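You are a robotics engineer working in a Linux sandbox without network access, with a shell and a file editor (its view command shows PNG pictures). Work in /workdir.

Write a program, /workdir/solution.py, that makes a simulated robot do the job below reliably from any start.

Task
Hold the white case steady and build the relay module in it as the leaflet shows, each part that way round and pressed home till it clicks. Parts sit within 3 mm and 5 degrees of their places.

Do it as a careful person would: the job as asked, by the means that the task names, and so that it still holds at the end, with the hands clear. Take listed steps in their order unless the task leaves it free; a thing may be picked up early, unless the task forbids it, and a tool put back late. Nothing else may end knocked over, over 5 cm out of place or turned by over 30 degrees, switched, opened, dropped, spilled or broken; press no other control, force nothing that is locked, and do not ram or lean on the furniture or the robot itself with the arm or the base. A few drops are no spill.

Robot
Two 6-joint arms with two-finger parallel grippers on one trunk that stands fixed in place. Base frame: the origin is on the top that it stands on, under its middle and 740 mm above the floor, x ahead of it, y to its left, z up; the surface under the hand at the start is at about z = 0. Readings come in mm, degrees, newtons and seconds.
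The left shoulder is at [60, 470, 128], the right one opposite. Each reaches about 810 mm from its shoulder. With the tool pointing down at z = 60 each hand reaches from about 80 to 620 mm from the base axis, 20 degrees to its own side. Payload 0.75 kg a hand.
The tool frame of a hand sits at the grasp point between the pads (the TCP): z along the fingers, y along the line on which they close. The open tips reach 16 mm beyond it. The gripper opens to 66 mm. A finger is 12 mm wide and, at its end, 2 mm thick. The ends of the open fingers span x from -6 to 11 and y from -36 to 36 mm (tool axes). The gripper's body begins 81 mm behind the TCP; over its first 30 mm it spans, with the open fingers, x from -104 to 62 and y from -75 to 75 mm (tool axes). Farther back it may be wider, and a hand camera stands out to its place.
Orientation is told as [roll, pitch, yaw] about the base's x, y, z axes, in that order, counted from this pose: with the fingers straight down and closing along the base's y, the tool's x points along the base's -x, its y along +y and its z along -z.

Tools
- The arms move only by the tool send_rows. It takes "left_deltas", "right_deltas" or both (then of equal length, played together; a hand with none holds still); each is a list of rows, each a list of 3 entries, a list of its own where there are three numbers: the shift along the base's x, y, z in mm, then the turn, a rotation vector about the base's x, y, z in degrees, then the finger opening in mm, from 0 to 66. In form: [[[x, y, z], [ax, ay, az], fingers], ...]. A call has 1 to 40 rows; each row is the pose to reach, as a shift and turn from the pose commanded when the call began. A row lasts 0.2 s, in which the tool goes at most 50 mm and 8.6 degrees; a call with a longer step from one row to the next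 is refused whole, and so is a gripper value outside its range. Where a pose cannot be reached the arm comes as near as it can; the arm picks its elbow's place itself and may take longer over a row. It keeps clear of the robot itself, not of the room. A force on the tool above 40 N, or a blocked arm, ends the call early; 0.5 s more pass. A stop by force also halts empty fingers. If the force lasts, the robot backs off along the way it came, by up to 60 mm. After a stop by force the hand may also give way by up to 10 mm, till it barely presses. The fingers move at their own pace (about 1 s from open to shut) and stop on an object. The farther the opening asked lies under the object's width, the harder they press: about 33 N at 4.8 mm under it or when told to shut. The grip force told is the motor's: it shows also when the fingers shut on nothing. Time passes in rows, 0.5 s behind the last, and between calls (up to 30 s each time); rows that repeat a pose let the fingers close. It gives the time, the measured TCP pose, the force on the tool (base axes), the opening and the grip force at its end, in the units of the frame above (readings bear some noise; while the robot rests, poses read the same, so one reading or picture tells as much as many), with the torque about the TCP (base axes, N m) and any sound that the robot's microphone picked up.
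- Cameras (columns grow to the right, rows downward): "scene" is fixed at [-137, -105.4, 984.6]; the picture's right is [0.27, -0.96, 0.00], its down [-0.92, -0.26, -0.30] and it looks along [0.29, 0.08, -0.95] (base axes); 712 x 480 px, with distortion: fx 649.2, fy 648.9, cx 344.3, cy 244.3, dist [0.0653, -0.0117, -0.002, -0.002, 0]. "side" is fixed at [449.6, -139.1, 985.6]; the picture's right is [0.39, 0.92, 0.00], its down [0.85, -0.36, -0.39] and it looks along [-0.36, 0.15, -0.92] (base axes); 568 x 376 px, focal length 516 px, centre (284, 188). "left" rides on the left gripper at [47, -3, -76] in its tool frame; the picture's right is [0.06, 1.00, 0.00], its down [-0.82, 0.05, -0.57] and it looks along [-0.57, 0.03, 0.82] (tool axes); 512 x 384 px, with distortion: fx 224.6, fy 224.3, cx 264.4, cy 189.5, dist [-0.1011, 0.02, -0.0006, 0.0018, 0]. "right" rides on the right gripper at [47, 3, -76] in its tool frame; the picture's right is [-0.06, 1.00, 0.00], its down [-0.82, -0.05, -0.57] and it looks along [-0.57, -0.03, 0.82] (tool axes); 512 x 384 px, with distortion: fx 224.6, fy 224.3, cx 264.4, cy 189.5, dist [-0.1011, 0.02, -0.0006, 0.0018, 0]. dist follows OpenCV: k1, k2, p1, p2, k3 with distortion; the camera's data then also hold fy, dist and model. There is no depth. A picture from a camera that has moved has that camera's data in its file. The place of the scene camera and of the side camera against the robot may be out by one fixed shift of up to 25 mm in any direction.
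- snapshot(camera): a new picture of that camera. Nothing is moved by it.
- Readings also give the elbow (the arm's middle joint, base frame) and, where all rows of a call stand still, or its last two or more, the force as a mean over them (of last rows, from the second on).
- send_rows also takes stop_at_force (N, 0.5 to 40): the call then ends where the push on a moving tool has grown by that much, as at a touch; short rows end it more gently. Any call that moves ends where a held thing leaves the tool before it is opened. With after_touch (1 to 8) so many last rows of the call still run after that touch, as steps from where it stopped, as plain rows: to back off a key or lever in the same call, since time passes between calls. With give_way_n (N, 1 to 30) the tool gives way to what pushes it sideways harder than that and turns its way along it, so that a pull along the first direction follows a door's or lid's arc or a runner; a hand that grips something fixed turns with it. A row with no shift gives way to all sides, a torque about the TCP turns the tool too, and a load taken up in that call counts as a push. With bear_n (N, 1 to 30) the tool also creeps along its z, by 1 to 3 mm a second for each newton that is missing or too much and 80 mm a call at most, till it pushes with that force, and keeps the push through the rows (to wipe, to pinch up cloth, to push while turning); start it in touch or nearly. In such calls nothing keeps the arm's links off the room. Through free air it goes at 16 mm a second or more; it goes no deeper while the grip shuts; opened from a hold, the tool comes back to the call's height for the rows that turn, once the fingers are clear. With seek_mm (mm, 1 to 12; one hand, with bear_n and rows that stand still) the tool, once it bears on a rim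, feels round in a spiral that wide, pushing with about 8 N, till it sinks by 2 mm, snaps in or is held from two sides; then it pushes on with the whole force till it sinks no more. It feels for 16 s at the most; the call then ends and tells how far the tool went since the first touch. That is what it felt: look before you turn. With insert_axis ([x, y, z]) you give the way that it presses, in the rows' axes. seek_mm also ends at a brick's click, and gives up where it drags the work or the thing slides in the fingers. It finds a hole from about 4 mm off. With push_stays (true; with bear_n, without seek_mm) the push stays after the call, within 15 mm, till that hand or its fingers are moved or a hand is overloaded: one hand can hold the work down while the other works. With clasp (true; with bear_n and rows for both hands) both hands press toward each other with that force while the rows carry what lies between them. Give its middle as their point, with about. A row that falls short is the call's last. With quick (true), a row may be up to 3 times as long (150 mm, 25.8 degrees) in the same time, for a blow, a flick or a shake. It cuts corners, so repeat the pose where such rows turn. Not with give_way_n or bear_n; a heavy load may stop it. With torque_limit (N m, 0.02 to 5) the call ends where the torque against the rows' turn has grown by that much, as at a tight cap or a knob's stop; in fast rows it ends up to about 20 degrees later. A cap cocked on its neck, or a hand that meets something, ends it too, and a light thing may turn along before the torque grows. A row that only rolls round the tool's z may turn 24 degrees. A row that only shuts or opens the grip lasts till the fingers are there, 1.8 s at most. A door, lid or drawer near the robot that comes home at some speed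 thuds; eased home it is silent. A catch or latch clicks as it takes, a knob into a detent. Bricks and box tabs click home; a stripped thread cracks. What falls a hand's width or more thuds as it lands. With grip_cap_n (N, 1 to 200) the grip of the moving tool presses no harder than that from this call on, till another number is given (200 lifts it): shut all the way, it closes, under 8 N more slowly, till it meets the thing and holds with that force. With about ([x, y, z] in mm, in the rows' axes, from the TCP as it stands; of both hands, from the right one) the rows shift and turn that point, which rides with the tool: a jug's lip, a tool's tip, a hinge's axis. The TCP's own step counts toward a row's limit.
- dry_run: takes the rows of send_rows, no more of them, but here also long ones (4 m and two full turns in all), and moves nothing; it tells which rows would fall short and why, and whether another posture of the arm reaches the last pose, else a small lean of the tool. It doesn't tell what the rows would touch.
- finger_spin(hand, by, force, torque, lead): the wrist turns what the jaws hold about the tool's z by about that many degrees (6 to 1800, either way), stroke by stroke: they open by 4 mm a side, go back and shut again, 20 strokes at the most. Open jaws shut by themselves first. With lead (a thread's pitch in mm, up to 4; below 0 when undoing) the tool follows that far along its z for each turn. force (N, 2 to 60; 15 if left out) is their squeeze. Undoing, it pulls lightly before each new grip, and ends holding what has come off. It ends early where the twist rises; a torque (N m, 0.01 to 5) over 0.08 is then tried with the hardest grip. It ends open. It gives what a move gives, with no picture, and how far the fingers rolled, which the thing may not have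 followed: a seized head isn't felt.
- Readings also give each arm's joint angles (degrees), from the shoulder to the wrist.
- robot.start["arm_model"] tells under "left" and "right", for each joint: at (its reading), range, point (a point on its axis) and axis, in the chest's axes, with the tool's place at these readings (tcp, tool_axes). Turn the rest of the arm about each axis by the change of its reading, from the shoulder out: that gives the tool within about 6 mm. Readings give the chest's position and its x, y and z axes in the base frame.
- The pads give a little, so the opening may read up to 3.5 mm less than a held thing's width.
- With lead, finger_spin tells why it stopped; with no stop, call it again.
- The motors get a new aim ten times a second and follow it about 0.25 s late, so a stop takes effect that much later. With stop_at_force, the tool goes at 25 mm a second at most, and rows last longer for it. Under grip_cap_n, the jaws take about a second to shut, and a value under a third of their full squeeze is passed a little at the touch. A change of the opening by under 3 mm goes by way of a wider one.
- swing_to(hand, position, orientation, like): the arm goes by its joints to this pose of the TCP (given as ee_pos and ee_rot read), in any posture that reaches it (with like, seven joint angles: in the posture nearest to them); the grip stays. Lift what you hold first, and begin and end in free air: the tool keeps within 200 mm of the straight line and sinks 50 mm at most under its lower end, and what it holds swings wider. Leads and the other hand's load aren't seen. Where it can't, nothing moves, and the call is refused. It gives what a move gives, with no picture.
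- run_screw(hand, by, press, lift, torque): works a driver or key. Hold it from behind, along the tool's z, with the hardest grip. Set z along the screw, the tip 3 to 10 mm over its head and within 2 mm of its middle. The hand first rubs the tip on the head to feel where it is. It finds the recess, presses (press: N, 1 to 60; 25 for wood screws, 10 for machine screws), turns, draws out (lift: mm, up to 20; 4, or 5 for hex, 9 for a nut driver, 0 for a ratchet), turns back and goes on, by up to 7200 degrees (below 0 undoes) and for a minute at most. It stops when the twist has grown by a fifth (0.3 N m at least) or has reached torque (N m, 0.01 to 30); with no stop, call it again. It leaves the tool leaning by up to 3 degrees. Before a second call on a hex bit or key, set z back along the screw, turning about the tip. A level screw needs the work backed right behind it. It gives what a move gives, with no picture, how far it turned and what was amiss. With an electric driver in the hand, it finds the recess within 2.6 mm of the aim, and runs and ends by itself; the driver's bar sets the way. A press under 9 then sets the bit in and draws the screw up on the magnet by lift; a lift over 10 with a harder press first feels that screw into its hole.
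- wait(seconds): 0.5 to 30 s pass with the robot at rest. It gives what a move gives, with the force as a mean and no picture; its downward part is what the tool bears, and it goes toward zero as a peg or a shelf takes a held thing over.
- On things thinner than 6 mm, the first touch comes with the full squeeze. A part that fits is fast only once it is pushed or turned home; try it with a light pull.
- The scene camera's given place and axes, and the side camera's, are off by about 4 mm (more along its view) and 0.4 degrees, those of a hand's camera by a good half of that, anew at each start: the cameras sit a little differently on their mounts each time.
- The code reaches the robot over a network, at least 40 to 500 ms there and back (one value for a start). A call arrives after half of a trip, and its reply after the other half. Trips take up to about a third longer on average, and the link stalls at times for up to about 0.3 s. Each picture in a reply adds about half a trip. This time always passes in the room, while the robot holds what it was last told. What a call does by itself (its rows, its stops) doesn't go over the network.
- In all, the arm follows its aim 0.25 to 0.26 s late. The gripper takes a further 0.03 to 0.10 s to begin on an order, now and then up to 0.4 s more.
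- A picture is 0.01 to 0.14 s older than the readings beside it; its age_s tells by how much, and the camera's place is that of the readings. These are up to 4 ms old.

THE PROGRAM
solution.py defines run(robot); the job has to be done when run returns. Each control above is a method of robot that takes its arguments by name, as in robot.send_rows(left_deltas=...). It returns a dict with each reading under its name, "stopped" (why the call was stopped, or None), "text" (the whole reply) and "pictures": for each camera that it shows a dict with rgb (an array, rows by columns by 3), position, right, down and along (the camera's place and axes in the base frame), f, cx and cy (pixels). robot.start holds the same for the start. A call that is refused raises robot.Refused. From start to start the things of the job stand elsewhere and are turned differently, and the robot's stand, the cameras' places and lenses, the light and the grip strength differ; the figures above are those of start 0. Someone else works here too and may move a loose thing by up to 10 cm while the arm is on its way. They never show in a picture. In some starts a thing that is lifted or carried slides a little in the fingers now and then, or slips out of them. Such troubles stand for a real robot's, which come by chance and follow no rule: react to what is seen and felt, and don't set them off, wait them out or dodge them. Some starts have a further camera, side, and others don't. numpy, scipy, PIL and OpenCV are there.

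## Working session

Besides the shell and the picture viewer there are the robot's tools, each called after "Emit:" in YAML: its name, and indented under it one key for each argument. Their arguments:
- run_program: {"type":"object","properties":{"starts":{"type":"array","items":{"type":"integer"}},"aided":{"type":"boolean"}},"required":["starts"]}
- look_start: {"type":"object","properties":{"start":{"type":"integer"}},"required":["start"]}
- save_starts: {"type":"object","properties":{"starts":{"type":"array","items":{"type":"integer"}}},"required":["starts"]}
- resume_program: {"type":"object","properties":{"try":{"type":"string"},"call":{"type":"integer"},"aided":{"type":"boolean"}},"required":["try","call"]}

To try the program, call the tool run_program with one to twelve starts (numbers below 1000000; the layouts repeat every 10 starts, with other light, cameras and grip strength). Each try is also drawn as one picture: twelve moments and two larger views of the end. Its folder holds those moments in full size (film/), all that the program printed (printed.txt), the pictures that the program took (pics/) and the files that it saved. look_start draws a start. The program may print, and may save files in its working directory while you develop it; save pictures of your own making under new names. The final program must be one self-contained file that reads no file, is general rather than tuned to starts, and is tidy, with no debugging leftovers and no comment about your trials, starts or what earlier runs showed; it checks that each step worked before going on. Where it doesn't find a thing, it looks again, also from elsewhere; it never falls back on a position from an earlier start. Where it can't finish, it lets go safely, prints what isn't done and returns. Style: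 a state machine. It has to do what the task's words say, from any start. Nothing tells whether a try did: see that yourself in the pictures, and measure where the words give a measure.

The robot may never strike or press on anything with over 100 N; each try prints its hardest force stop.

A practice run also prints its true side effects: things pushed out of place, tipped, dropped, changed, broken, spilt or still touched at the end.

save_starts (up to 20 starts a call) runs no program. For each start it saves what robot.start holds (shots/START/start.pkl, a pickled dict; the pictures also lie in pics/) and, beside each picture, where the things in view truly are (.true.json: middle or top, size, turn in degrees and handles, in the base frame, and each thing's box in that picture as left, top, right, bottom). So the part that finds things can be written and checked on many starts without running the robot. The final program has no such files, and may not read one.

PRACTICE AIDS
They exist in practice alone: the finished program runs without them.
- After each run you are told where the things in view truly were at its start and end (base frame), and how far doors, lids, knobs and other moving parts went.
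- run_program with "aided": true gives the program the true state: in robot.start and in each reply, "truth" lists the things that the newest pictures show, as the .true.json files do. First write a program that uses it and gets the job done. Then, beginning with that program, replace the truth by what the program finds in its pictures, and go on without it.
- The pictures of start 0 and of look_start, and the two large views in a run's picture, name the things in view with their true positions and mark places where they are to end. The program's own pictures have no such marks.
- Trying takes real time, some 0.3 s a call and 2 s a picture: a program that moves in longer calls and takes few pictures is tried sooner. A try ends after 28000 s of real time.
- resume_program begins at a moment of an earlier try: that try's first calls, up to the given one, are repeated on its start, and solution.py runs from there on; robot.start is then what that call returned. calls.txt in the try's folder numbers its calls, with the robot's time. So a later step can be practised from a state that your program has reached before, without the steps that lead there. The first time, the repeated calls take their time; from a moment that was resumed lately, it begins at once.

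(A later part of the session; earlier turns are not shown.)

Emit:
run_program:
  starts: [121,122,123,125,126,127,128,129]

```text
start 121: the program ran to its end; ended at 1471 s after 1107 calls; force stops 0; side effects: none; picture: runs/060_start121/film.png
truly, at the start (base frame, mm): white module case middle [111.0, 19.0, 7.0], turned -93.0 degrees; green relay board middle [9.0, 252.0, 28.0], turned -63.0 degrees; orange relay middle [268.0, -165.0, 21.0], turned -114.0 degrees; blue relay middle [230.0, -253.0, 21.0], turned -114.0 degrees; blue relay middle [249.0, -209.0, 21.0], turned -114.0 degrees; orange relay middle [210.0, -297.0, 21.0], turned -114.0 degrees; silver converter module middle [197.0, -178.0, 20.0], turned -114.0 degrees; red radio module middle [215.0, -138.0, 22.0], turned -114.0 degrees; yellow fuse middle [182.0, -213.0, 19.0], turned -114.0 degrees; grey module hood middle [244.0, 174.0, 24.0], turned -58.0 degrees; black display middle [158.0, -268.0, 15.0], turned -114.0 degrees; green terminal plug middle [90.0, -140.0, 7.0], turned -64.0 degrees; green terminal plug middle [62.0, -232.0, 7.0], turned -96.0 degrees; green terminal plug middle [-9.0, -142.0, 7.0], turned 118.0 degrees; green terminal plug middle [65.0, -286.0, 7.0], turned 66.0 degrees; leaflet middle [455.0, -50.0, 133.0], turned -87.0 degrees
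truly, at the end (base frame, mm): white module case middle [132.0, 99.0, 7.0], turned -104.0 degrees; green relay board middle [132.0, 99.0, 24.0], turned -104.0 degrees; orange relay middle [147.0, 160.0, 28.0], turned -104.0 degrees; blue relay middle [139.0, 127.0, 28.0], turned -104.0 degrees; blue relay middle [143.0, 143.0, 28.0], turned -104.0 degrees; orange relay middle [135.0, 110.0, 28.0], turned -104.0 degrees; silver converter module middle [126.0, 72.0, 27.0], turned -104.0 degrees; red radio module middle [122.0, 54.0, 29.0], turned -104.0 degrees; yellow fuse middle [118.0, 37.0, 26.0], turned -104.0 degrees; grey module hood middle [132.0, 99.0, 34.0], turned -103.0 degrees; black display middle [124.0, 64.0, 61.0], turned -103.0 degrees; green terminal plug middle [187.0, 122.0, 22.0], turned 76.0 degrees; green terminal plug middle [77.0, 75.0, 22.0], turned -103.0 degrees; green terminal plug middle [94.0, 145.0, 22.0], turned -104.0 degrees; green terminal plug middle [170.0, 52.0, 22.0], turned 77.0 degrees; parts holder middle [217.0, -222.0, 6.0], turned -114.0 degrees
SHUFFLE at 0 from [114.  21. -92.] to [ 123.  105. -101.] rooms [0. 0. 0. 0. 0. 0.]
MAKE_ROOM board ('case', array([123., 106., -82.]), 15)
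MAKE_ROOM orange relay 1 ('case', array([ 123.,   73., -101.]), 7)
tight orange relay 1 3.4
RELAY blue relay 1 ('blue relay 1', 16, False)
HOLD: the right arm was held up: out of reach
MAKE_ROOM hood ('case', array([132.,  90., -91.]), 14)
MAKE_ROOM display ('case', array([140.,  77., -91.]), 15)
MAKE_ROOM front left plug ('case', array([123.,  56., -91.]), 15)
MAKE_ROOM front right plug ('case', array([ 182.,   72., -111.]), 15)
RELAY front right plug ('plug 2', 15, True)
RELAY back right plug ('plug 3', 15, True)
PRESS: the plug 3 did not click home
MAKE_ROOM back left plug ('case', array([ 182.,   72., -120.]), 16)
PICK: the plug 4 has moved
The module is built.
real 2251s cpu 111s

start 122: the program ran to its end; ended at 1065 s after 868 calls; force stops 0; side effects: none; picture: runs/060_start122/film.png
truly, at the start (base frame, mm): white module case middle [181.0, 22.0, 7.0], turned -55.0 degrees; green relay board middle [48.0, 278.0, 28.0], turned -118.0 degrees; orange relay middle [316.0, -244.0, 21.0], turned -125.0 degrees; blue relay middle [261.0, -323.0, 21.0], turned -125.0 degrees; blue relay middle [288.0, -283.0, 21.0], turned -125.0 degrees; orange relay middle [233.0, -362.0, 21.0], turned -125.0 degrees; silver converter module middle [243.0, -242.0, 20.0], turned -125.0 degrees; red radio module middle [269.0, -206.0, 22.0], turned -125.0 degrees; yellow fuse middle [222.0, -274.0, 19.0], turned -125.0 degrees; grey module hood middle [224.0, 274.0, 24.0], turned -69.0 degrees; black display middle [188.0, -323.0, 15.0], turned -125.0 degrees; green terminal plug middle [102.0, -156.0, 7.0], turned -121.0 degrees; green terminal plug middle [33.0, -155.0, 7.0], turned -121.0 degrees; green terminal plug middle [66.0, -216.0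, 7.0], turned 101.0 degrees; green terminal plug middle [56.0, -278.0, 7.0], turned 55.0 degrees; leaflet middle [465.0, 107.0, 133.0], turned -106.0 degrees
truly, at the end (base frame, mm): white module case middle [226.0, -63.0, 7.0], turned -69.0 degrees; green relay board middle [226.0, -63.0, 24.0], turned -69.0 degrees; orange relay middle [203.0, -5.0, 28.0], turned -69.0 degrees; blue relay middle [216.0, -36.0, 28.0], turned -69.0 degrees; blue relay middle [210.0, -20.0, 28.0], turned -69.0 degrees; orange relay middle [222.0, -52.0, 28.0], turned -69.0 degrees; silver converter module middle [236.0, -88.0, 27.0], turned -69.0 degrees; red radio module middle [243.0, -106.0, 29.0], turned -69.0 degrees; yellow fuse middle [249.0, -122.0, 26.0], turned -69.0 degrees; grey module hood middle [226.0, -63.0, 34.0], turned -69.0 degrees; black display middle [239.0, -97.0, 61.0], turned -69.0 degrees; green terminal plug middle [169.0, -47.0, 22.0], turned -69.0 degrees; green terminal plug middle [195.0, -114.0, 22.0], turned -68.0 degrees; green terminal plug middle [258.0, -13.0, 21.0], turned 111.0 degrees; green terminal plug middle [285.0, -79.0, 21.0], turned 111.0 degrees; parts holder middle [247.0, -291.0, 6.0], turned -125.0 degrees
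no side
SHUFFLE at 1 from [175.  23. -56.] to [219. -63. -48.] rooms [14.  0.  0.  1.  1.]
MAKE_ROOM front left plug ('case', array([220., -12., -67.]), 15)
RELAY front right plug ('plug 2', 16, True)
RELAY back right plug ('plug 3', 16, True)
HOLD: the case is not where it was
MAKE_ROOM back left plug ('case', array([220., -62., -67.]), 16)
The module is built.
real 1977s cpu 79s

start 123: the program ran to its end; ended at 1657 s after 1247 calls; force stops 1, the hardest at 40 N; side effects: none; picture: runs/060_start123/film.png
truly, at the start (base frame, mm): white module case middle [194.0, 22.0, 7.0], turned -101.0 degrees; green relay board middle [45.0, 249.0, 28.0], turned -95.0 degrees; orange relay middle [246.0, -148.0, 21.0], turned -68.0 degrees; blue relay middle [282.0, -238.0, 21.0], turned -68.0 degrees; blue relay middle [264.0, -193.0, 21.0], turned -68.0 degrees; orange relay middle [300.0, -282.0, 21.0], turned -68.0 degrees; silver converter module middle [205.0, -208.0, 20.0], turned -68.0 degrees; red radio module middle [189.0, -167.0, 22.0], turned -68.0 degrees; yellow fuse middle [220.0, -243.0, 19.0], turned -68.0 degrees; grey module hood middle [197.0, 290.0, 24.0], turned -122.0 degrees; black display middle [242.0, -299.0, 15.0], turned -68.0 degrees; green terminal plug middle [96.0, -48.0, 7.0], turned -71.0 degrees; green terminal plug middle [64.0, -191.0, 7.0], turned -108.0 degrees; green terminal plug middle [26.0, -252.0, 7.0], turned 74.0 degrees; green terminal plug middle [122.0, -367.0, 7.0], turned 80.0 degrees; leaflet middle [491.0, 94.0, 133.0], turned -93.0 degrees
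truly, at the end (base frame, mm): white module case middle [149.0, 78.0, 7.0], turned -113.0 degrees; green relay board middle [149.0, 78.0, 24.0], turned -113.0 degrees; orange relay middle [174.0, 135.0, 28.0], turned -113.0 degrees; blue relay middle [160.0, 104.0, 28.0], turned -113.0 degrees; blue relay middle [167.0, 120.0, 28.0], turned -113.0 degrees; orange relay middle [153.0, 89.0, 29.0], turned -113.0 degrees; silver converter module middle [138.0, 53.0, 27.0], turned 67.0 degrees; red radio module middle [131.0, 35.0, 30.0], turned -112.0 degrees; yellow fuse middle [124.0, 19.0, 27.0], turned -113.0 degrees; grey module hood middle [149.0, 78.0, 34.0], turned -113.0 degrees; black display middle [135.0, 44.0, 61.0], turned -113.0 degrees; green terminal plug middle [119.0, 129.0, 22.0], turned -113.0 degrees; green terminal plug middle [91.0, 63.0, 22.0], turned -113.0 degrees; green terminal plug middle [178.0, 25.0, 22.0], turned 67.0 degrees; green terminal plug middle [207.0, 92.0, 22.0], turned 68.0 degrees; parts holder middle [249.0, -225.0, 6.0], turned -68.0 degrees
no side
SHUFFLE at 0 from [ 197.   18. -101.] to [ 154.   88. -115.] rooms [0. 0. 0. 0. 0. 0.]
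MAKE_ROOM board ('case', array([ 178.,   67., -114.]), 16)
PRESS: the converter did not click home
tight converter 3.8
PRESS: the converter did not click home
PICK: the converter is not where it was
MAKE_ROOM front left plug ('case', array([ 193.,    9., -104.]), 13)
PRESS: the plug 2 did not click home
RELAY front left plug ('plug 2', 16, False)
PRESS: the plug 3 did not click home
ALIGN: the plug 3 has slid in the fingers
tight front left plug 3.9
ALIGN: the case is not where it was
tight front left plug 4.6
MAKE_ROOM front right plug ('case', array([ 193.,    9., -104.]), 16)
  ! 931 ['stopped in row 2 (left hand): the force on the tool passed its limit at 40 N (the readings are from after the stop); the commanded pose is now the measured one']
MAKE_ROOM: the left arm was held up: stopped in row 2 (left hand): the force on the tool passed its limit at 40 N (the readings are from after the stop); the commanded pose is now the measured one
tight front right plug 4.1
MAKE_ROOM back right plug ('case', array([ 193.,    9., -104.]), 16)
RELAY back right plug ('plug 3', 16, True)
MAKE_ROOM back left plug ('plug 4', array([ 158., -314.,   85.]), 5)
The module is built.
real 2633s cpu 116s

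start 125: the program ran to its end; ended at 877 s after 491 calls; force stops 0; side effects: none; picture: runs/060_start125/film.png
truly, at the start (base frame, mm): white module case middle [142.0, 18.0, 7.0], turned -109.0 degrees; green relay board middle [17.0, 268.0, 28.0], turned -78.0 degrees; orange relay middle [209.0, -173.0, 21.0], turned -99.0 degrees; blue relay middle [195.0, -268.0, 21.0], turned -99.0 degrees; blue relay middle [202.0, -220.0, 21.0], turned -99.0 degrees; orange relay middle [187.0, -315.0, 21.0], turned -99.0 degrees; silver converter module middle [144.0, -203.0, 20.0], turned -99.0 degrees; red radio module middle [151.0, -160.0, 22.0], turned -99.0 degrees; yellow fuse middle [138.0, -241.0, 19.0], turned -99.0 degrees; grey module hood middle [150.0, 275.0, 24.0], turned -103.0 degrees; black display middle [129.0, -300.0, 15.0], turned -99.0 degrees; green terminal plug middle [-26.0, -162.0, 7.0], turned -80.0 degrees; green terminal plug middle [17.0, -161.0, 7.0], turned -89.0 degrees; green terminal plug middle [-23.0, -214.0, 7.0], turned 75.0 degrees; green terminal plug middle [25.0, -211.0, 7.0], turned 109.0 degrees; leaflet middle [388.0, 60.0, 133.0], turned -82.0 degrees
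truly, at the end (base frame, mm): white module case middle [156.0, 100.0, 7.0], turned -122.0 degrees; green relay board middle [156.0, 100.0, 24.0], turned -123.0 degrees; grey module hood middle [156.0, 100.0, 34.0], turned -123.0 degrees; black display middle [137.0, 70.0, 61.0], turned -123.0 degrees; green terminal plug middle [-26.0, -162.0, 7.0], turned -80.0 degrees; green terminal plug middle [17.0, -161.0, 7.0], turned -89.0 degrees; green terminal plug middle [-23.0, -214.0, 7.0], turned 75.0 degrees; green terminal plug middle [25.0, -211.0, 7.0], turned 109.0 degrees; parts holder middle [170.0, -241.0, 6.0], turned -99.0 degrees; leaflet middle [388.0, 60.0, 133.0], turned -82.0 degrees; plate rest middle [17.0, 268.0, 6.0], turned -78.0 degrees; carton of rail clips middle [520.0, 455.0, 28.0], turned -86.0 degrees; carton of type plates middle [530.0, -395.0, 25.0], turned -95.0 degrees
SHUFFLE at 9 from [ 148.   16. -109.] to [ 162.   96. -122.] rooms [0. 0. 0. 1.]
CHOOSE: there is no room to put the front left plug in
CHOOSE: there is no room to put the front left plug in
CHOOSE: there is no room to put the front left plug in
CHOOSE: there is no room to put the front left plug in
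CHOOSE: there is no room to put the front left plug in
CHOOSE: there is no room to put the front left plug in
CHOOSE: there is no room to put the front left plug in
CHOOSE: there is no room to put the front left plug in
CHOOSE: there is no room to put the front left plug in
CHOOSE: there is no room to put the front left plug in
CHOOSE: there is no room to put the front left plug in
CHOOSE: there is no room to put the front left plug in
CHOOSE: there is no room to put the front left plug in
CHOOSE: there is no room to put the front left plug in
CHOOSE: there is no room to put the front left plug in
Not done: front left plug, front right plug, back right plug, back left plug
real 1357s cpu 231s

start 126: the program ran to its end; ended at 1323 s after 1085 calls; force stops 0; side effects: none; picture: runs/060_start126/film.png
truly, at the start (base frame, mm): white module case middle [187.0, 30.0, 7.0], turned -67.0 degrees; green relay board middle [-15.0, 231.0, 28.0], turned -110.0 degrees; orange relay middle [266.0, -163.0, 21.0], turned -88.0 degrees; blue relay middle [269.0, -259.0, 21.0], turned -88.0 degrees; blue relay middle [267.0, -211.0, 21.0], turned -88.0 degrees; orange relay middle [270.0, -307.0, 21.0], turned -88.0 degrees; silver converter module middle [207.0, -205.0, 20.0], turned -88.0 degrees; red radio module middle [206.0, -161.0, 22.0], turned -88.0 degrees; yellow fuse middle [208.0, -243.0, 19.0], turned -88.0 degrees; grey module hood middle [196.0, 259.0, 24.0], turned -121.0 degrees; black display middle [210.0, -303.0, 15.0], turned -88.0 degrees; green terminal plug middle [89.0, -126.0, 7.0], turned -95.0 degrees; green terminal plug middle [42.0, -226.0, 7.0], turned -57.0 degrees; green terminal plug middle [7.0, -300.0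, 7.0], turned 81.0 degrees; green terminal plug middle [-43.0, -245.0, 7.0], turned 82.0 degrees; leaflet middle [445.0, -12.0, 133.0], turned -97.0 degrees
truly, at the end (base frame, mm): white module case middle [250.0, 81.0, 7.0], turned -66.0 degrees; green relay board middle [250.0, 81.0, 24.0], turned -66.0 degrees; orange relay middle [225.0, 139.0, 28.0], turned -66.0 degrees; blue relay middle [239.0, 108.0, 28.0], turned -66.0 degrees; blue relay middle [232.0, 123.0, 28.0], turned -66.0 degrees; orange relay middle [246.0, 92.0, 29.0], turned -66.0 degrees; silver converter module middle [261.0, 57.0, 27.0], turned -66.0 degrees; red radio module middle [269.0, 39.0, 29.0], turned -66.0 degrees; yellow fuse middle [276.0, 24.0, 26.0], turned -66.0 degrees; grey module hood middle [250.0, 81.0, 34.0], turned -66.0 degrees; black display middle [265.0, 48.0, 61.0], turned -66.0 degrees; green terminal plug middle [192.0, 95.0, 22.0], turned -66.0 degrees; green terminal plug middle [309.0, 68.0, 22.0], turned 113.0 degrees; green terminal plug middle [221.0, 29.0, 22.0], turned -66.0 degrees; green terminal plug middle [279.0, 134.0, 22.0], turned 114.0 degrees; parts holder middle [238.0, -239.0, 6.0], turned -89.0 degrees
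no side
SHUFFLE at 0 from [182.  29. -66.] to [259.  87. -59.] rooms [0. 2. 0. 0. 0. 0.]
MAKE_ROOM board ('case', array([242.,  89., -78.]), 15)
MAKE_ROOM orange relay 1 ('case', array([260.,  71., -49.]), 5)
ALIGN: the converter has slid in the fingers
ALIGN: the converter has slid in the fingers
MAKE_ROOM hood ('case', array([242.,  89., -59.]), 10)
ALIGN: no free way for the left arm
tight hood 4.8
HOLD: the case is not where it was
FIND: no free way for the left arm
FIND: no free way for the left arm
FIND: no free way for the left arm
FIND: no free way for the left arm
FIND: no free way for the left arm
FIND: no free way for the left arm
HOLD: the case is not where it was
MAKE_ROOM front left plug ('case', array([242.,  89., -49.]), 15)
MAKE_ROOM front right plug ('case', array([242.,  89., -69.]), 15)
RELAY front right plug ('plug 4', 14, True)
RELAY back right plug ('plug 2', 15, True)
MAKE_ROOM back left plug ('case', array([164.,  34., -93.]), 15)
The module is built.
real 2132s cpu 124s

start 127: the program ran to its end; ended at 1164 s after 970 calls; force stops 0; side effects: none; picture: runs/060_start127/film.png
truly, at the start (base frame, mm): white module case middle [186.0, 52.0, 7.0], turned -104.0 degrees; green relay board middle [55.0, 269.0, 28.0], turned -105.0 degrees; orange relay middle [228.0, -158.0, 21.0], turned -93.0 degrees; blue relay middle [223.0, -254.0, 21.0], turned -93.0 degrees; blue relay middle [225.0, -206.0, 21.0], turned -93.0 degrees; orange relay middle [220.0, -302.0, 21.0], turned -93.0 degrees; silver converter module middle [166.0, -195.0, 20.0], turned -93.0 degrees; red radio module middle [168.0, -151.0, 22.0], turned -93.0 degrees; yellow fuse middle [164.0, -233.0, 19.0], turned -93.0 degrees; grey module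 hood middle [215.0, 304.0, 24.0], turned -112.0 degrees; black display middle [161.0, -293.0, 15.0], turned -93.0 degrees; green terminal plug middle [73.0, -49.0, 7.0], turned -82.0 degrees; green terminal plug middle [55.0, -133.0, 7.0], turned -63.0 degrees; green terminal plug middle [72.0, -283.0, 7.0], turned 78.0 degrees; green terminal plug middle [69.0, -201.0, 7.0], turned 122.0 degrees; leaflet middle [431.0, 11.0, 133.0], turned -105.0 degrees
truly, at the end (base frame, mm): white module case middle [169.0, 104.0, 7.0], turned -108.0 degrees; green relay board middle [169.0, 104.0, 24.0], turned -108.0 degrees; orange relay middle [189.0, 164.0, 28.0], turned -108.0 degrees; blue relay middle [177.0, 132.0, 28.0], turned -108.0 degrees; blue relay middle [183.0, 148.0, 28.0], turned -108.0 degrees; orange relay middle [173.0, 115.0, 29.0], turned -108.0 degrees; silver converter module middle [161.0, 78.0, 27.0], turned -108.0 degrees; red radio module middle [155.0, 60.0, 29.0], turned -108.0 degrees; yellow fuse middle [150.0, 44.0, 26.0], turned -108.0 degrees; grey module hood middle [169.0, 104.0, 34.0], turned -108.0 degrees; black display middle [158.0, 70.0, 61.0], turned -108.0 degrees; green terminal plug middle [225.0, 123.0, 22.0], turned 72.0 degrees; green terminal plug middle [135.0, 153.0, 22.0], turned -108.0 degrees; green terminal plug middle [112.0, 84.0, 22.0], turned -108.0 degrees; green terminal plug middle [203.0, 55.0, 22.0], turned 72.0 degrees; parts holder middle [196.0, -229.0, 6.0], turned -94.0 degrees
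MAKE_ROOM board ('case', array([ 178.,   52., -114.]), 16)
SHUFFLE at 8 from [ 170.   53. -116.] to [ 157.  109. -107.] rooms [3. 0. 0. 1. 0.]
MAKE_ROOM hood ('case', array([157., 113., -97.]), 9)
MAKE_ROOM front left plug ('case', array([200.,  39., -97.]), 15)
MAKE_ROOM front right plug ('case', array([ 200.,   39., -117.]), 4)
RELAY front right plug ('plug 1', 16, True)
RELAY back right plug ('plug 3', 16, True)
MAKE_ROOM back left plug ('plug 4', array([116., -87., -68.]), 16)
MAKE_ROOM: the plug 4 has moved
MAKE_ROOM back left plug ('plug 4', array([118., -86., -84.]), 15)
The module is built.
real 1975s cpu 100s

start 128: the program ran to its end; ended at 1475 s after 1065 calls; force stops 0; side effects: none; picture: runs/060_start128/film.png
truly, at the start (base frame, mm): white module case middle [174.0, -5.0, 7.0], turned -90.0 degrees; green relay board middle [61.0, 297.0, 28.0], turned -71.0 degrees; orange relay middle [262.0, -177.0, 21.0], turned -87.0 degrees; blue relay middle [268.0, -272.0, 21.0], turned -87.0 degrees; blue relay middle [265.0, -224.0, 21.0], turned -87.0 degrees; orange relay middle [271.0, -320.0, 21.0], turned -87.0 degrees; silver converter module middle [204.0, -220.0, 20.0], turned -87.0 degrees; red radio module middle [202.0, -176.0, 22.0], turned -87.0 degrees; yellow fuse middle [207.0, -258.0, 19.0], turned -87.0 degrees; grey module hood middle [193.0, 270.0, 24.0], turned -103.0 degrees; black display middle [210.0, -318.0, 15.0], turned -87.0 degrees; green terminal plug middle [-9.0, -127.0, 7.0], turned -65.0 degrees; green terminal plug middle [79.0, -178.0, 7.0], turned -126.0 degrees; green terminal plug middle [18.0, -224.0, 7.0], turned 79.0 degrees; green terminal plug middle [4.0, -292.0, 7.0],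 turned 78.0 degrees; leaflet middle [486.0, 7.0, 133.0], turned -79.0 degrees
truly, at the end (base frame, mm): white module case middle [191.0, 24.0, 7.0], turned -101.0 degrees; green relay board middle [191.0, 24.0, 24.0], turned -101.0 degrees; orange relay middle [202.0, 86.0, 28.0], turned -101.0 degrees; blue relay middle [200.0, 70.0, 28.0], turned -101.0 degrees; silver converter module middle [186.0, -2.0, 27.0], turned -100.0 degrees; red radio module middle [183.0, -21.0, 29.0], turned -101.0 degrees; grey module hood middle [191.0, 24.0, 34.0], turned -100.0 degrees; black display middle [184.0, -11.0, 61.0], turned -100.0 degrees; green terminal plug middle [151.0, 68.0, 22.0], turned -101.0 degrees; green terminal plug middle [137.0, -2.0, 22.0], turned -100.0 degrees; green terminal plug middle [231.0, -20.0, 22.0], turned 79.0 degrees; green terminal plug middle [244.0, 51.0, 22.0], turned 79.0 degrees; parts holder middle [239.0, -250.0, 6.0], turned -87.0 degrees; plate rest middle [61.0, 297.0, 6.0], turned -71.0 degrees; carton of rail clips middle [570.0, 455.0, 28.0], turned -86.0 degrees; leaflet middle [486.0, 7.0, 133.0], turned -79.0 degrees
no side
SHUFFLE at 0 from [167.  -4. -91.] to [ 216.   25. -102.] rooms [5. 9. 6. 1. 0. 3.]
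ALIGN: no free way for the left arm
PRESS: the hood did not click home
tight hood 4.5
RELAY front right plug ('plug 2', 16, True)
MAKE_ROOM back right plug ('case', array([ 184.,   21., -101.]), 16)
RELAY back right plug ('plug 3', 16, True)
RELAY back left plug ('plug 4', 16, True)
ALIGN: the plug 4 would not line up
tight back left plug 3.4
The module is built.
real 2458s cpu 74s

start 129: the program ran to its end; ended at 1179 s after 732 calls; force stops 0; side effects: none; picture: runs/060_start129/film.png
truly, at the start (base frame, mm): white module case middle [162.0, 31.0, 7.0], turned -122.0 degrees; green relay board middle [50.0, 249.0, 28.0], turned -98.0 degrees; orange relay middle [267.0, -208.0, 21.0], turned -99.0 degrees; blue relay middle [251.0, -302.0, 21.0], turned -99.0 degrees; blue relay middle [259.0, -255.0, 21.0], turned -99.0 degrees; orange relay middle [244.0, -350.0, 21.0], turned -99.0 degrees; silver converter module middle [201.0, -237.0, 20.0], turned -99.0 degrees; red radio module middle [208.0, -194.0, 22.0], turned -99.0 degrees; yellow fuse middle [195.0, -275.0, 19.0], turned -99.0 degrees; grey module hood middle [276.0, 300.0, 24.0], turned -79.0 degrees; black display middle [185.0, -334.0, 15.0], turned -99.0 degrees; green terminal plug middle [93.0, -120.0, 7.0], turned -98.0 degrees; green terminal plug middle [153.0, -136.0, 7.0], turned -73.0 degrees; green terminal plug middle [123.0, -206.0, 7.0], turned 103.0 degrees; green terminal plug middle [90.0, -254.0, 7.0], turned 70.0 degrees; leaflet middle [511.0, 85.0, 133.0], turned -87.0 degrees
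truly, at the end (base frame, mm): white module case middle [181.0, 106.0, 7.0], turned -120.0 degrees; green relay board middle [181.0, 106.0, 24.0], turned -120.0 degrees; grey module hood middle [181.0, 106.0, 34.0], turned -119.0 degrees; black display middle [163.0, 75.0, 61.0], turned -120.0 degrees; green terminal plug middle [158.0, 161.0, 22.0], turned -120.0 degrees; green terminal plug middle [122.0, 99.0, 22.0], turned -120.0 degrees; green terminal plug middle [204.0, 51.0, 22.0], turned 60.0 degrees; green terminal plug middle [240.0, 113.0, 22.0], turned 60.0 degrees; parts holder middle [225.0, -279.0, 6.0], turned -100.0 degrees; plate rest middle [50.0, 249.0, 6.0], turned -98.0 degrees; leaflet middle [511.0, 85.0, 133.0], turned -87.0 degrees; carton of rail clips middle [570.0, 455.0, 28.0], turned -86.0 degrees; carton of type plates middle [580.0, -395.0, 25.0], turned -95.0 degrees
SHUFFLE at 9 from [ 165.   32. -122.] to [ 177.  119. -120.] rooms [0. 0. 0. 0.]
MAKE_ROOM front left plug ('case', array([ 220.,   45., -101.]), 15)
RELAY front left plug ('plug 1', 15, True)
RELAY front right plug ('plug 2', 15, True)
RELAY back right plug ('plug 3', 15, True)
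MAKE_ROOM back left plug ('case', array([ 220.,   45., -120.]), 6)
The module is built.
real 2071s cpu 85s
```

```bash
cd /workdir; cp old/final_14.py solution.py; f=runs/060_start123/trace.txt; n=$(grep -n "CK.*converter" $f | head -1 | cut -d: -f1); m=$(grep -n "CK.*radio" $f | head -1 | cut -d: -f1); sed -n "${n},${m}p" $f | cut -c1-190 | awk '!/rate/ || NR%1==0' | head -120; echo $n $m
```

```text
CK 218 (218) HOLD converter 464s
CK 218 (218) PICK converter 464s
   rate 220 right tray q 0.79 sup 0.91 at [ 250. -228.   -1.] -69 tilt 0.1
   see 222 tray sup 0.88 n 229 [-0.2  0.1  0.1  0.2  0.  -0. ] tilt 0.1 z -0.7
   see 222 converter sup 0.59 n 71 [-0.2 -0.1 -0.5  0.   0.   0. ] tilt 0.1 z 3.8
   see 228 converter sup 0.74 n 65 [-0.1  0.1 -0.2  0.   0.6  0.1] tilt 0.7 z 52.4
CK 228 (228) ALIGN converter 488s
   see 230 converter sup 0.55 n 65 [ 0.2  0.  -0.1  0.   0.1  0. ] tilt 0.7 z 58.8
   see 230 converter sup 0.64 n 80 [ 0.4  0.   0.2 -0.   1.   0. ] tilt 0.4 z 59.1
   rate 230 right case q 0.65 sup 0.75 at [173.  63.   0.] -116 tilt 0.2
   see 232 converter sup 0.57 n 65 [ 0.1  0.  -0.1  0.   0.1  0. ] tilt 1.0 z 20.5
   see 232 case sup 0.77 n 469 [-0.3 -0.3 -0.1  0.   0.1  0.2] tilt 0.2 z 0.2
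  offset 232 8.1 [3.1 2.9 0. ] [ 0.4 -1.2 -0.6] F [0.  1.4 3.5] case [172.8  63.2   0.2] -116.0 [-1.1  0.6  6. ]
   see 235 converter sup 0.51 n 65 [ 0.  0.  0.  0. -0.  0.] tilt 0.4 z 20.6
   see 235 converter sup 0.76 n 80 [  0.2   0.1   0.2  -0.  -12.   -0. ] tilt 11.6 z 21.0
   see 235 case sup 0.76 n 439 [ 0.4 -0.2 -0.   0.  -0.  -0.1] tilt 0.2 z 0.2
  offset 235 8.5 [2.3 0.3 0. ] [  0.1 -11.7   0.2] F [ 2.6  9.4 -1.7] case [172.5  62.9   0.2] -116.0 [-0.6 -1.2  5. ]
   see 239 converter sup 0.47 n 66 [-0. -0.  0. -0.  0.  0.] tilt 0.8 z 22.0
   see 239 converter sup 0.68 n 82 [  1.9   0.    1.1   0.  -17.5   0. ] tilt 17.0 z 23.7
   see 239 case sup 0.75 n 369 [-0.3  0.1  0.1  0.   0.2 -0. ] tilt 0.3 z 0.3
  offset 239 11.1 [ 5.9 -0.2  0. ] [ -0.5 -17.3  -0.3] F [0.8 2.7 3.7] case [172.8  63.2   0.3] -116.1 [-1.5 -0.8  5.1]
   see 243 converter sup 0.49 n 68 [-0.   0.   0.1 -0.  -0.   0. ] tilt 0.7 z 22.9
   see 243 converter sup 0.52 n 71 [  2.    0.    1.3   0.  -10.3   0. ] tilt 9.5 z 24.3
   see 243 case sup 0.75 n 273 [-0.7  0.5  0.4  0.2 -0.1 -0.1] tilt 0.2 z 0.8
  offset 243 9.8 [-1.1  0.1  0. ] [-0.1  0.5 -0.1] F [-0.2 -2.8 -0.5] case [173.6  63.5   0.8] -116.2 [-1.8  0.   4.4]
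   see 247 converter sup 0.49 n 68 [-0.  0.  0. -0. -0.  0.] tilt 0.7 z 22.7
   see 247 converter sup 0.63 n 81 [-3.3 -0.1 -1.  -0.  -0.  -0. ] tilt 0.7 z 21.7
   see 247 case sup 0.76 n 272 [ 0.1  0.  -0.1  0.  -0.  -0.1] tilt 0.2 z 0.6
  offset 247 9.7 [-0.9  0.2  0. ] [-0.1  0.5 -0.1] F [-0.3 -0.8  0.1] case [173.5  63.5   0.6] -116.3 [-1.4 -0.7  5. ]
   see 251 converter sup 0.53 n 68 [-0. -0.  0.  0. -0. -0.] tilt 0.1 z 21.8
   see 251 converter sup 0.62 n 72 [  6.3   0.1   2.7   0.  -10.9   0. ] tilt 10.7 z 24.7
   see 251 case sup 0.74 n 279 [ 0.  -0.2  0.3  0.   0.   0. ] tilt 0.2 z 0.9
  offset 251 8.6 [ 0.9 -0.1  0. ] [-0.1 -0.  -0.4] F [ 0.2 -3.6 -0.7] case [173.3  63.5   0.9] -116.2 [-1.1 -0.4  5.9]
CK 251 (251) PRESS converter 533s
  offset 251 8.6 [ 0.9 -0.1  0. ] [-0.1 -0.  -0.4] F [ 0.2 -3.6 -0.7] case [173.3  63.5   0.9] -116.2 [-1.1 -0.4  5.9]
  offset 253 4.7 [ 1.2 -0.2  0. ] [0.2 0.2 0.8] F [-1.1 -5.2 14.2] case [173.3  63.5   0.9] -116.2 [-0.3  0.3  5.9]
  ! 254 ['the right tool went since the first touch: [-3.9, -8.5, -1.7]']
PRESS: the converter did not click home
CK 254 (254) RECOVER converter 551s
  offset 256 4.4 [15.8  0.6  0. ] [-0.7  0.8  1.6] F [ 2.9 21.7 -5.3] case [173.3  63.5   0.9] -116.2 [-4.9 -9.9 -0.8]
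  offset 256 4.4 [15.8  0.6  0. ] [-0.7  0.8  1.6] F [ 2.9 21.7 -5.3] case [173.3  63.5   0.9] -116.2 [-4.9 -9.9 -0.8]
   see 261 converter sup 0.45 n 68 [ 0.   0.  -0.1 -0.  -0.  -0. ] tilt 1.4 z 32.2
   see 261 converter sup 0.71 n 69 [-2.8  0.1 -0.2  0.1 -9.4  0. ] tilt 8.4 z 32.3
   see 261 case sup 0.76 n 293 [ 2.2  0.3 -0.3  0.1 -0.   0.5] tilt 0.2 z 0.6
  offset 261 19.5 [14.2  0.7  0. ] [-1.  -8.6  1.1] F [ 0.7 -7.2  2.2] case [172.7  61.4   0.6] -115.7 [-2.3 -2.9  5. ]
CK 262 (262) CHOOSE converter 569s
  plan 4 take 4 converter y180p-50 hold 15 y0p-22 x (-89.3, 0)
tight converter 3.8
CK 262 (262) HOLD converter 569s
   rate 269 left case q 0.53 sup 0.83 at [171.  61.   1.] -116 tilt 0.6
   rate 269 left case q 0.55 sup 0.84 at [171.  61.   1.] -116 tilt 0.6
   see 271 case sup 0.83 n 396 [ 1.2 -0.1 -0.3 -0.1 -0.3 -0.1] tilt 0.7 z 0.4
CK 273 (273) PICK converter 594s
CK 273 (273) ALIGN converter 594s
   see 275 converter sup 0.57 n 60 [ 0. -0.  0. -0.  0. -0.] tilt 1.3 z 57.0
   see 275 converter sup 0.65 n 61 [ 6.4  0.1  1.5  0.  -6.9  0. ] tilt 6.6 z 58.5
   rate 275 right case q 0.41 sup 0.79 at [173.  62.   1.] -115 tilt 0.6
   rate 275 right case q 0.14 sup 0.31 at [186.  80.   1.] -119 tilt 2.3
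   rate 275 right case q 0.39 sup 0.78 at [173.  61.   1.] -115 tilt 0.6
   see 277 converter sup 0.50 n 60 [ 0.  0. -0.  0.  0.  0.] tilt 0.3 z 26.6
   see 277 converter sup 0.64 n 62 [ 8.   0.1  1.7 -0.  -6.9  0. ] tilt 6.6 z 28.4
   see 277 case sup 0.75 n 275 [-0.5 -0.2  0.  -0.1 -0.1 -0.1] tilt 0.3 z 0.8
  offset 277 13.5 [0.1 0.  0. ] [-0.1  0.1  0.1] F [ 0.6 -0.5  1.9] case [173.1  62.4   0.8] -115.7 [ 1.2 -2.4  9.1]
   see 281 converter sup 0.64 n 60 [ 0. -0.  0. -0.  0. -0.] tilt 0.7 z 23.0
   see 281 case sup 0.72 n 268 [ 0.3  0.1 -0.  -0.   0.   0. ] tilt 0.3 z 0.8
  offset 281 9.9 [-1.  -3.3  0. ] [-0.1  0.4  0.2] F [ 1.8  5.4 -1.3] case [173.   62.    0.8] -115.6 [ 1.9 -2.5  8.1]
   see 283 converter sup 0.51 n 60 [-0.  0.  0.  0.  0.  0.] tilt 0.6 z 21.8
   see 283 converter sup 0.64 n 66 [-1.   0.  -9.5 -0.   0.8 -0. ] tilt 1.2 z 12.3
   see 283 case sup 0.71 n 273 [-0.1 -0.  -0.1 -0.  -0.1  0.1] tilt 0.3 z 0.7
  offset 283 8.7 [-0.4  0.1  0. ] [ 0.3  0.1 -0.2] F [ 1.   4.5 -2.4] case [173.   62.1   0.7] -115.6 [ 1.  -2.3  7.3]
CK 283 (283) PRESS converter 619s
  offset 283 8.7 [-0.4  0.1  0. ] [ 0.3  0.1 -0.2] F [ 1.   4.5 -2.4] case [173.   62.1   0.7] -115.6 [ 1.  -2.3  7.3]
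  offset 285 4.7 [-1.3  1.1  0. ] [ 0.1  0.7 -0. ] F [-0.6 -5.1 13.1] case [173.   62.1   0.7] -115.6 [ 1.8 -1.3  8.6]
  ! 286 ['the right tool went since the first touch: [-7.2, -8.9, -2.4]']
PRESS: the converter did not click home
CK 286 (286) RECOVER converter 667s
  offset 288 4.3 [13.1 -0.7  0. ] [ 0.3  0.6 -0.3] F [ 4.  11.9 -2. ] case [173.   62.1   0.7] -115.6 [-2.3 -1.7  1.4]
  offset 288 4.3 [13.1 -0.7  0. ] [ 0.3  0.6 -0.3] F [ 4.  11.9 -2. ] case [173.   62.1   0.7] -115.6 [-2.3 -1.7  1.4]
   see 292 converter sup 0.58 n 60 [0. 0. 0. 0. 0. 0.] tilt 1.2 z 31.5
   see 292 case sup 0.74 n 264 [ 1.2 -1.5  0.2 -0.1 -0.  -0.1] tilt 0.2 z 0.9
  offset 292 18.3 [13.5  2.5  0. ] [0.9 0.5 0. ] F [-1.3 -6.4  1.9] case [171.2  61.7   0.9] -115.7 [-2.3 -0.5  5.1]
CK 298 (298) CHOOSE converter 698s
  plan 2 take 2 converter y180p-50 hold 15 y180p22 x (-89.3, 0)
CK 298 (298) SET_DOWN converter 698s
   see 300 converter sup 0.50 n 60 [ 0.  0.  0.  0.  0. -0.] tilt 0.7 z 39.1
   see 300 converter sup 0.44 n 62 [ 6.4  0.   1.6 -0.  -6.   0. ] tilt 6.7 z 40.8
CK 305 (305) CHOOSE converter 709s
  ! 306 ['every row is in reach']
  ! 307 ['every row is in reach']
  ! 308 ['every row is in reach']
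  ! 309 ['every row is in reach']
  ! 310 ['right hand would fall short: row 1 (row 1: joint 6 at its end (1 is at the shoulder); short by 31.0 mm and 141.0 degrees; another posture of the arm reaches the last pose)']
  ! 311 ['right hand would fall short: row 1 (row 1: joint 6 at its end (1 is at the shoulder); short by 51.0 mm and 143.0 degrees; another posture of the arm reaches the last pose)']
  plan 14 take 15 converter y180p-12 hold 15 y180p22 x (-89.3, 0)
CK 311 (311) HOLD converter 710s
   rate 314 left case q 0.64 sup 0.81 at [169.  61.  -1.] -116 tilt 1.2
   see 316 case sup 0.84 n 302 [ 0.1  0.3 -0.5  0.1 -0.2  0.2] tilt 0.8 z -1.0
CK 320 (320) PICK converter 724s
   rate 322 right converter q 0.07 sup 0.24 at [ 139. -278.   -4.] 144 tilt 0.3
   rate 322 right converter q 0.28 sup 0.35 at [ 128. -271.   -4.] 134 tilt 0.6
   rate 322 right converter q 0.20 sup 0.26 at [ 127. -268.   -1.] 176 tilt 0.8
PICK: the converter is not where it was
CK 322 (322) RECOVER converter 732s
CK 326 (326) CHOOSE converter 739s
  plan 14 take 15 converter y180p-12 hold 15 y180p22 x (-89.3, 0)
CK 326 (326) FIND converter 739s
   rate 336 right converter q 0.46 sup 0.53 at [ 126. -270.    1.] -30 tilt 0.9
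   rate 336 right converter q 0.24 sup 0.37 at [ 123. -275.   -0.] 61 tilt 0.7
   rate 336 right converter q 0.46 sup 0.53 at [ 126. -270.    1.] 150 tilt 0.9
   rate 336 right converter q 0.24 sup 0.37 at [ 123. -275.   -0.] -119 tilt 0.7
   rate 336 right converter q 0.70 sup 0.80 at [ 125. -268.   -2.] -38 tilt 0.8
   rate 336 right converter q 0.17 sup 0.30 at [ 127. -269.    3.] 51 tilt 0.1
   rate 336 right converter q 0.77 sup 0.85 at [ 130. -272.   -1.] 142 tilt 0.6
   rate 336 right converter q 0.24 sup 0.43 at [ 122. -269.   -3.] -129 tilt 0.3
   rate 336 right converter q 0.70 sup 0.80 at [ 125. -268.   -2.] -38 tilt 0.8
   rate 336 right converter q 0.17 sup 0.30 at [ 127. -269.    3.] 51 tilt 0.1
   rate 336 right converter q 0.77 sup 0.85 at [ 130. -272.   -1.] 142 tilt 0.6
   rate 336 right converter q 0.24 sup 0.43 at [ 122. -269.   -3.] -129 tilt 0.3
   rate 336 right converter q 0.26 sup 0.39 at [ 127. -276.    1.] 177 tilt 0.5
   rate 336 right converter q 0.19 sup 0.30 at [ 121. -271.   -3.] -93 tilt 0.3
288 608
```

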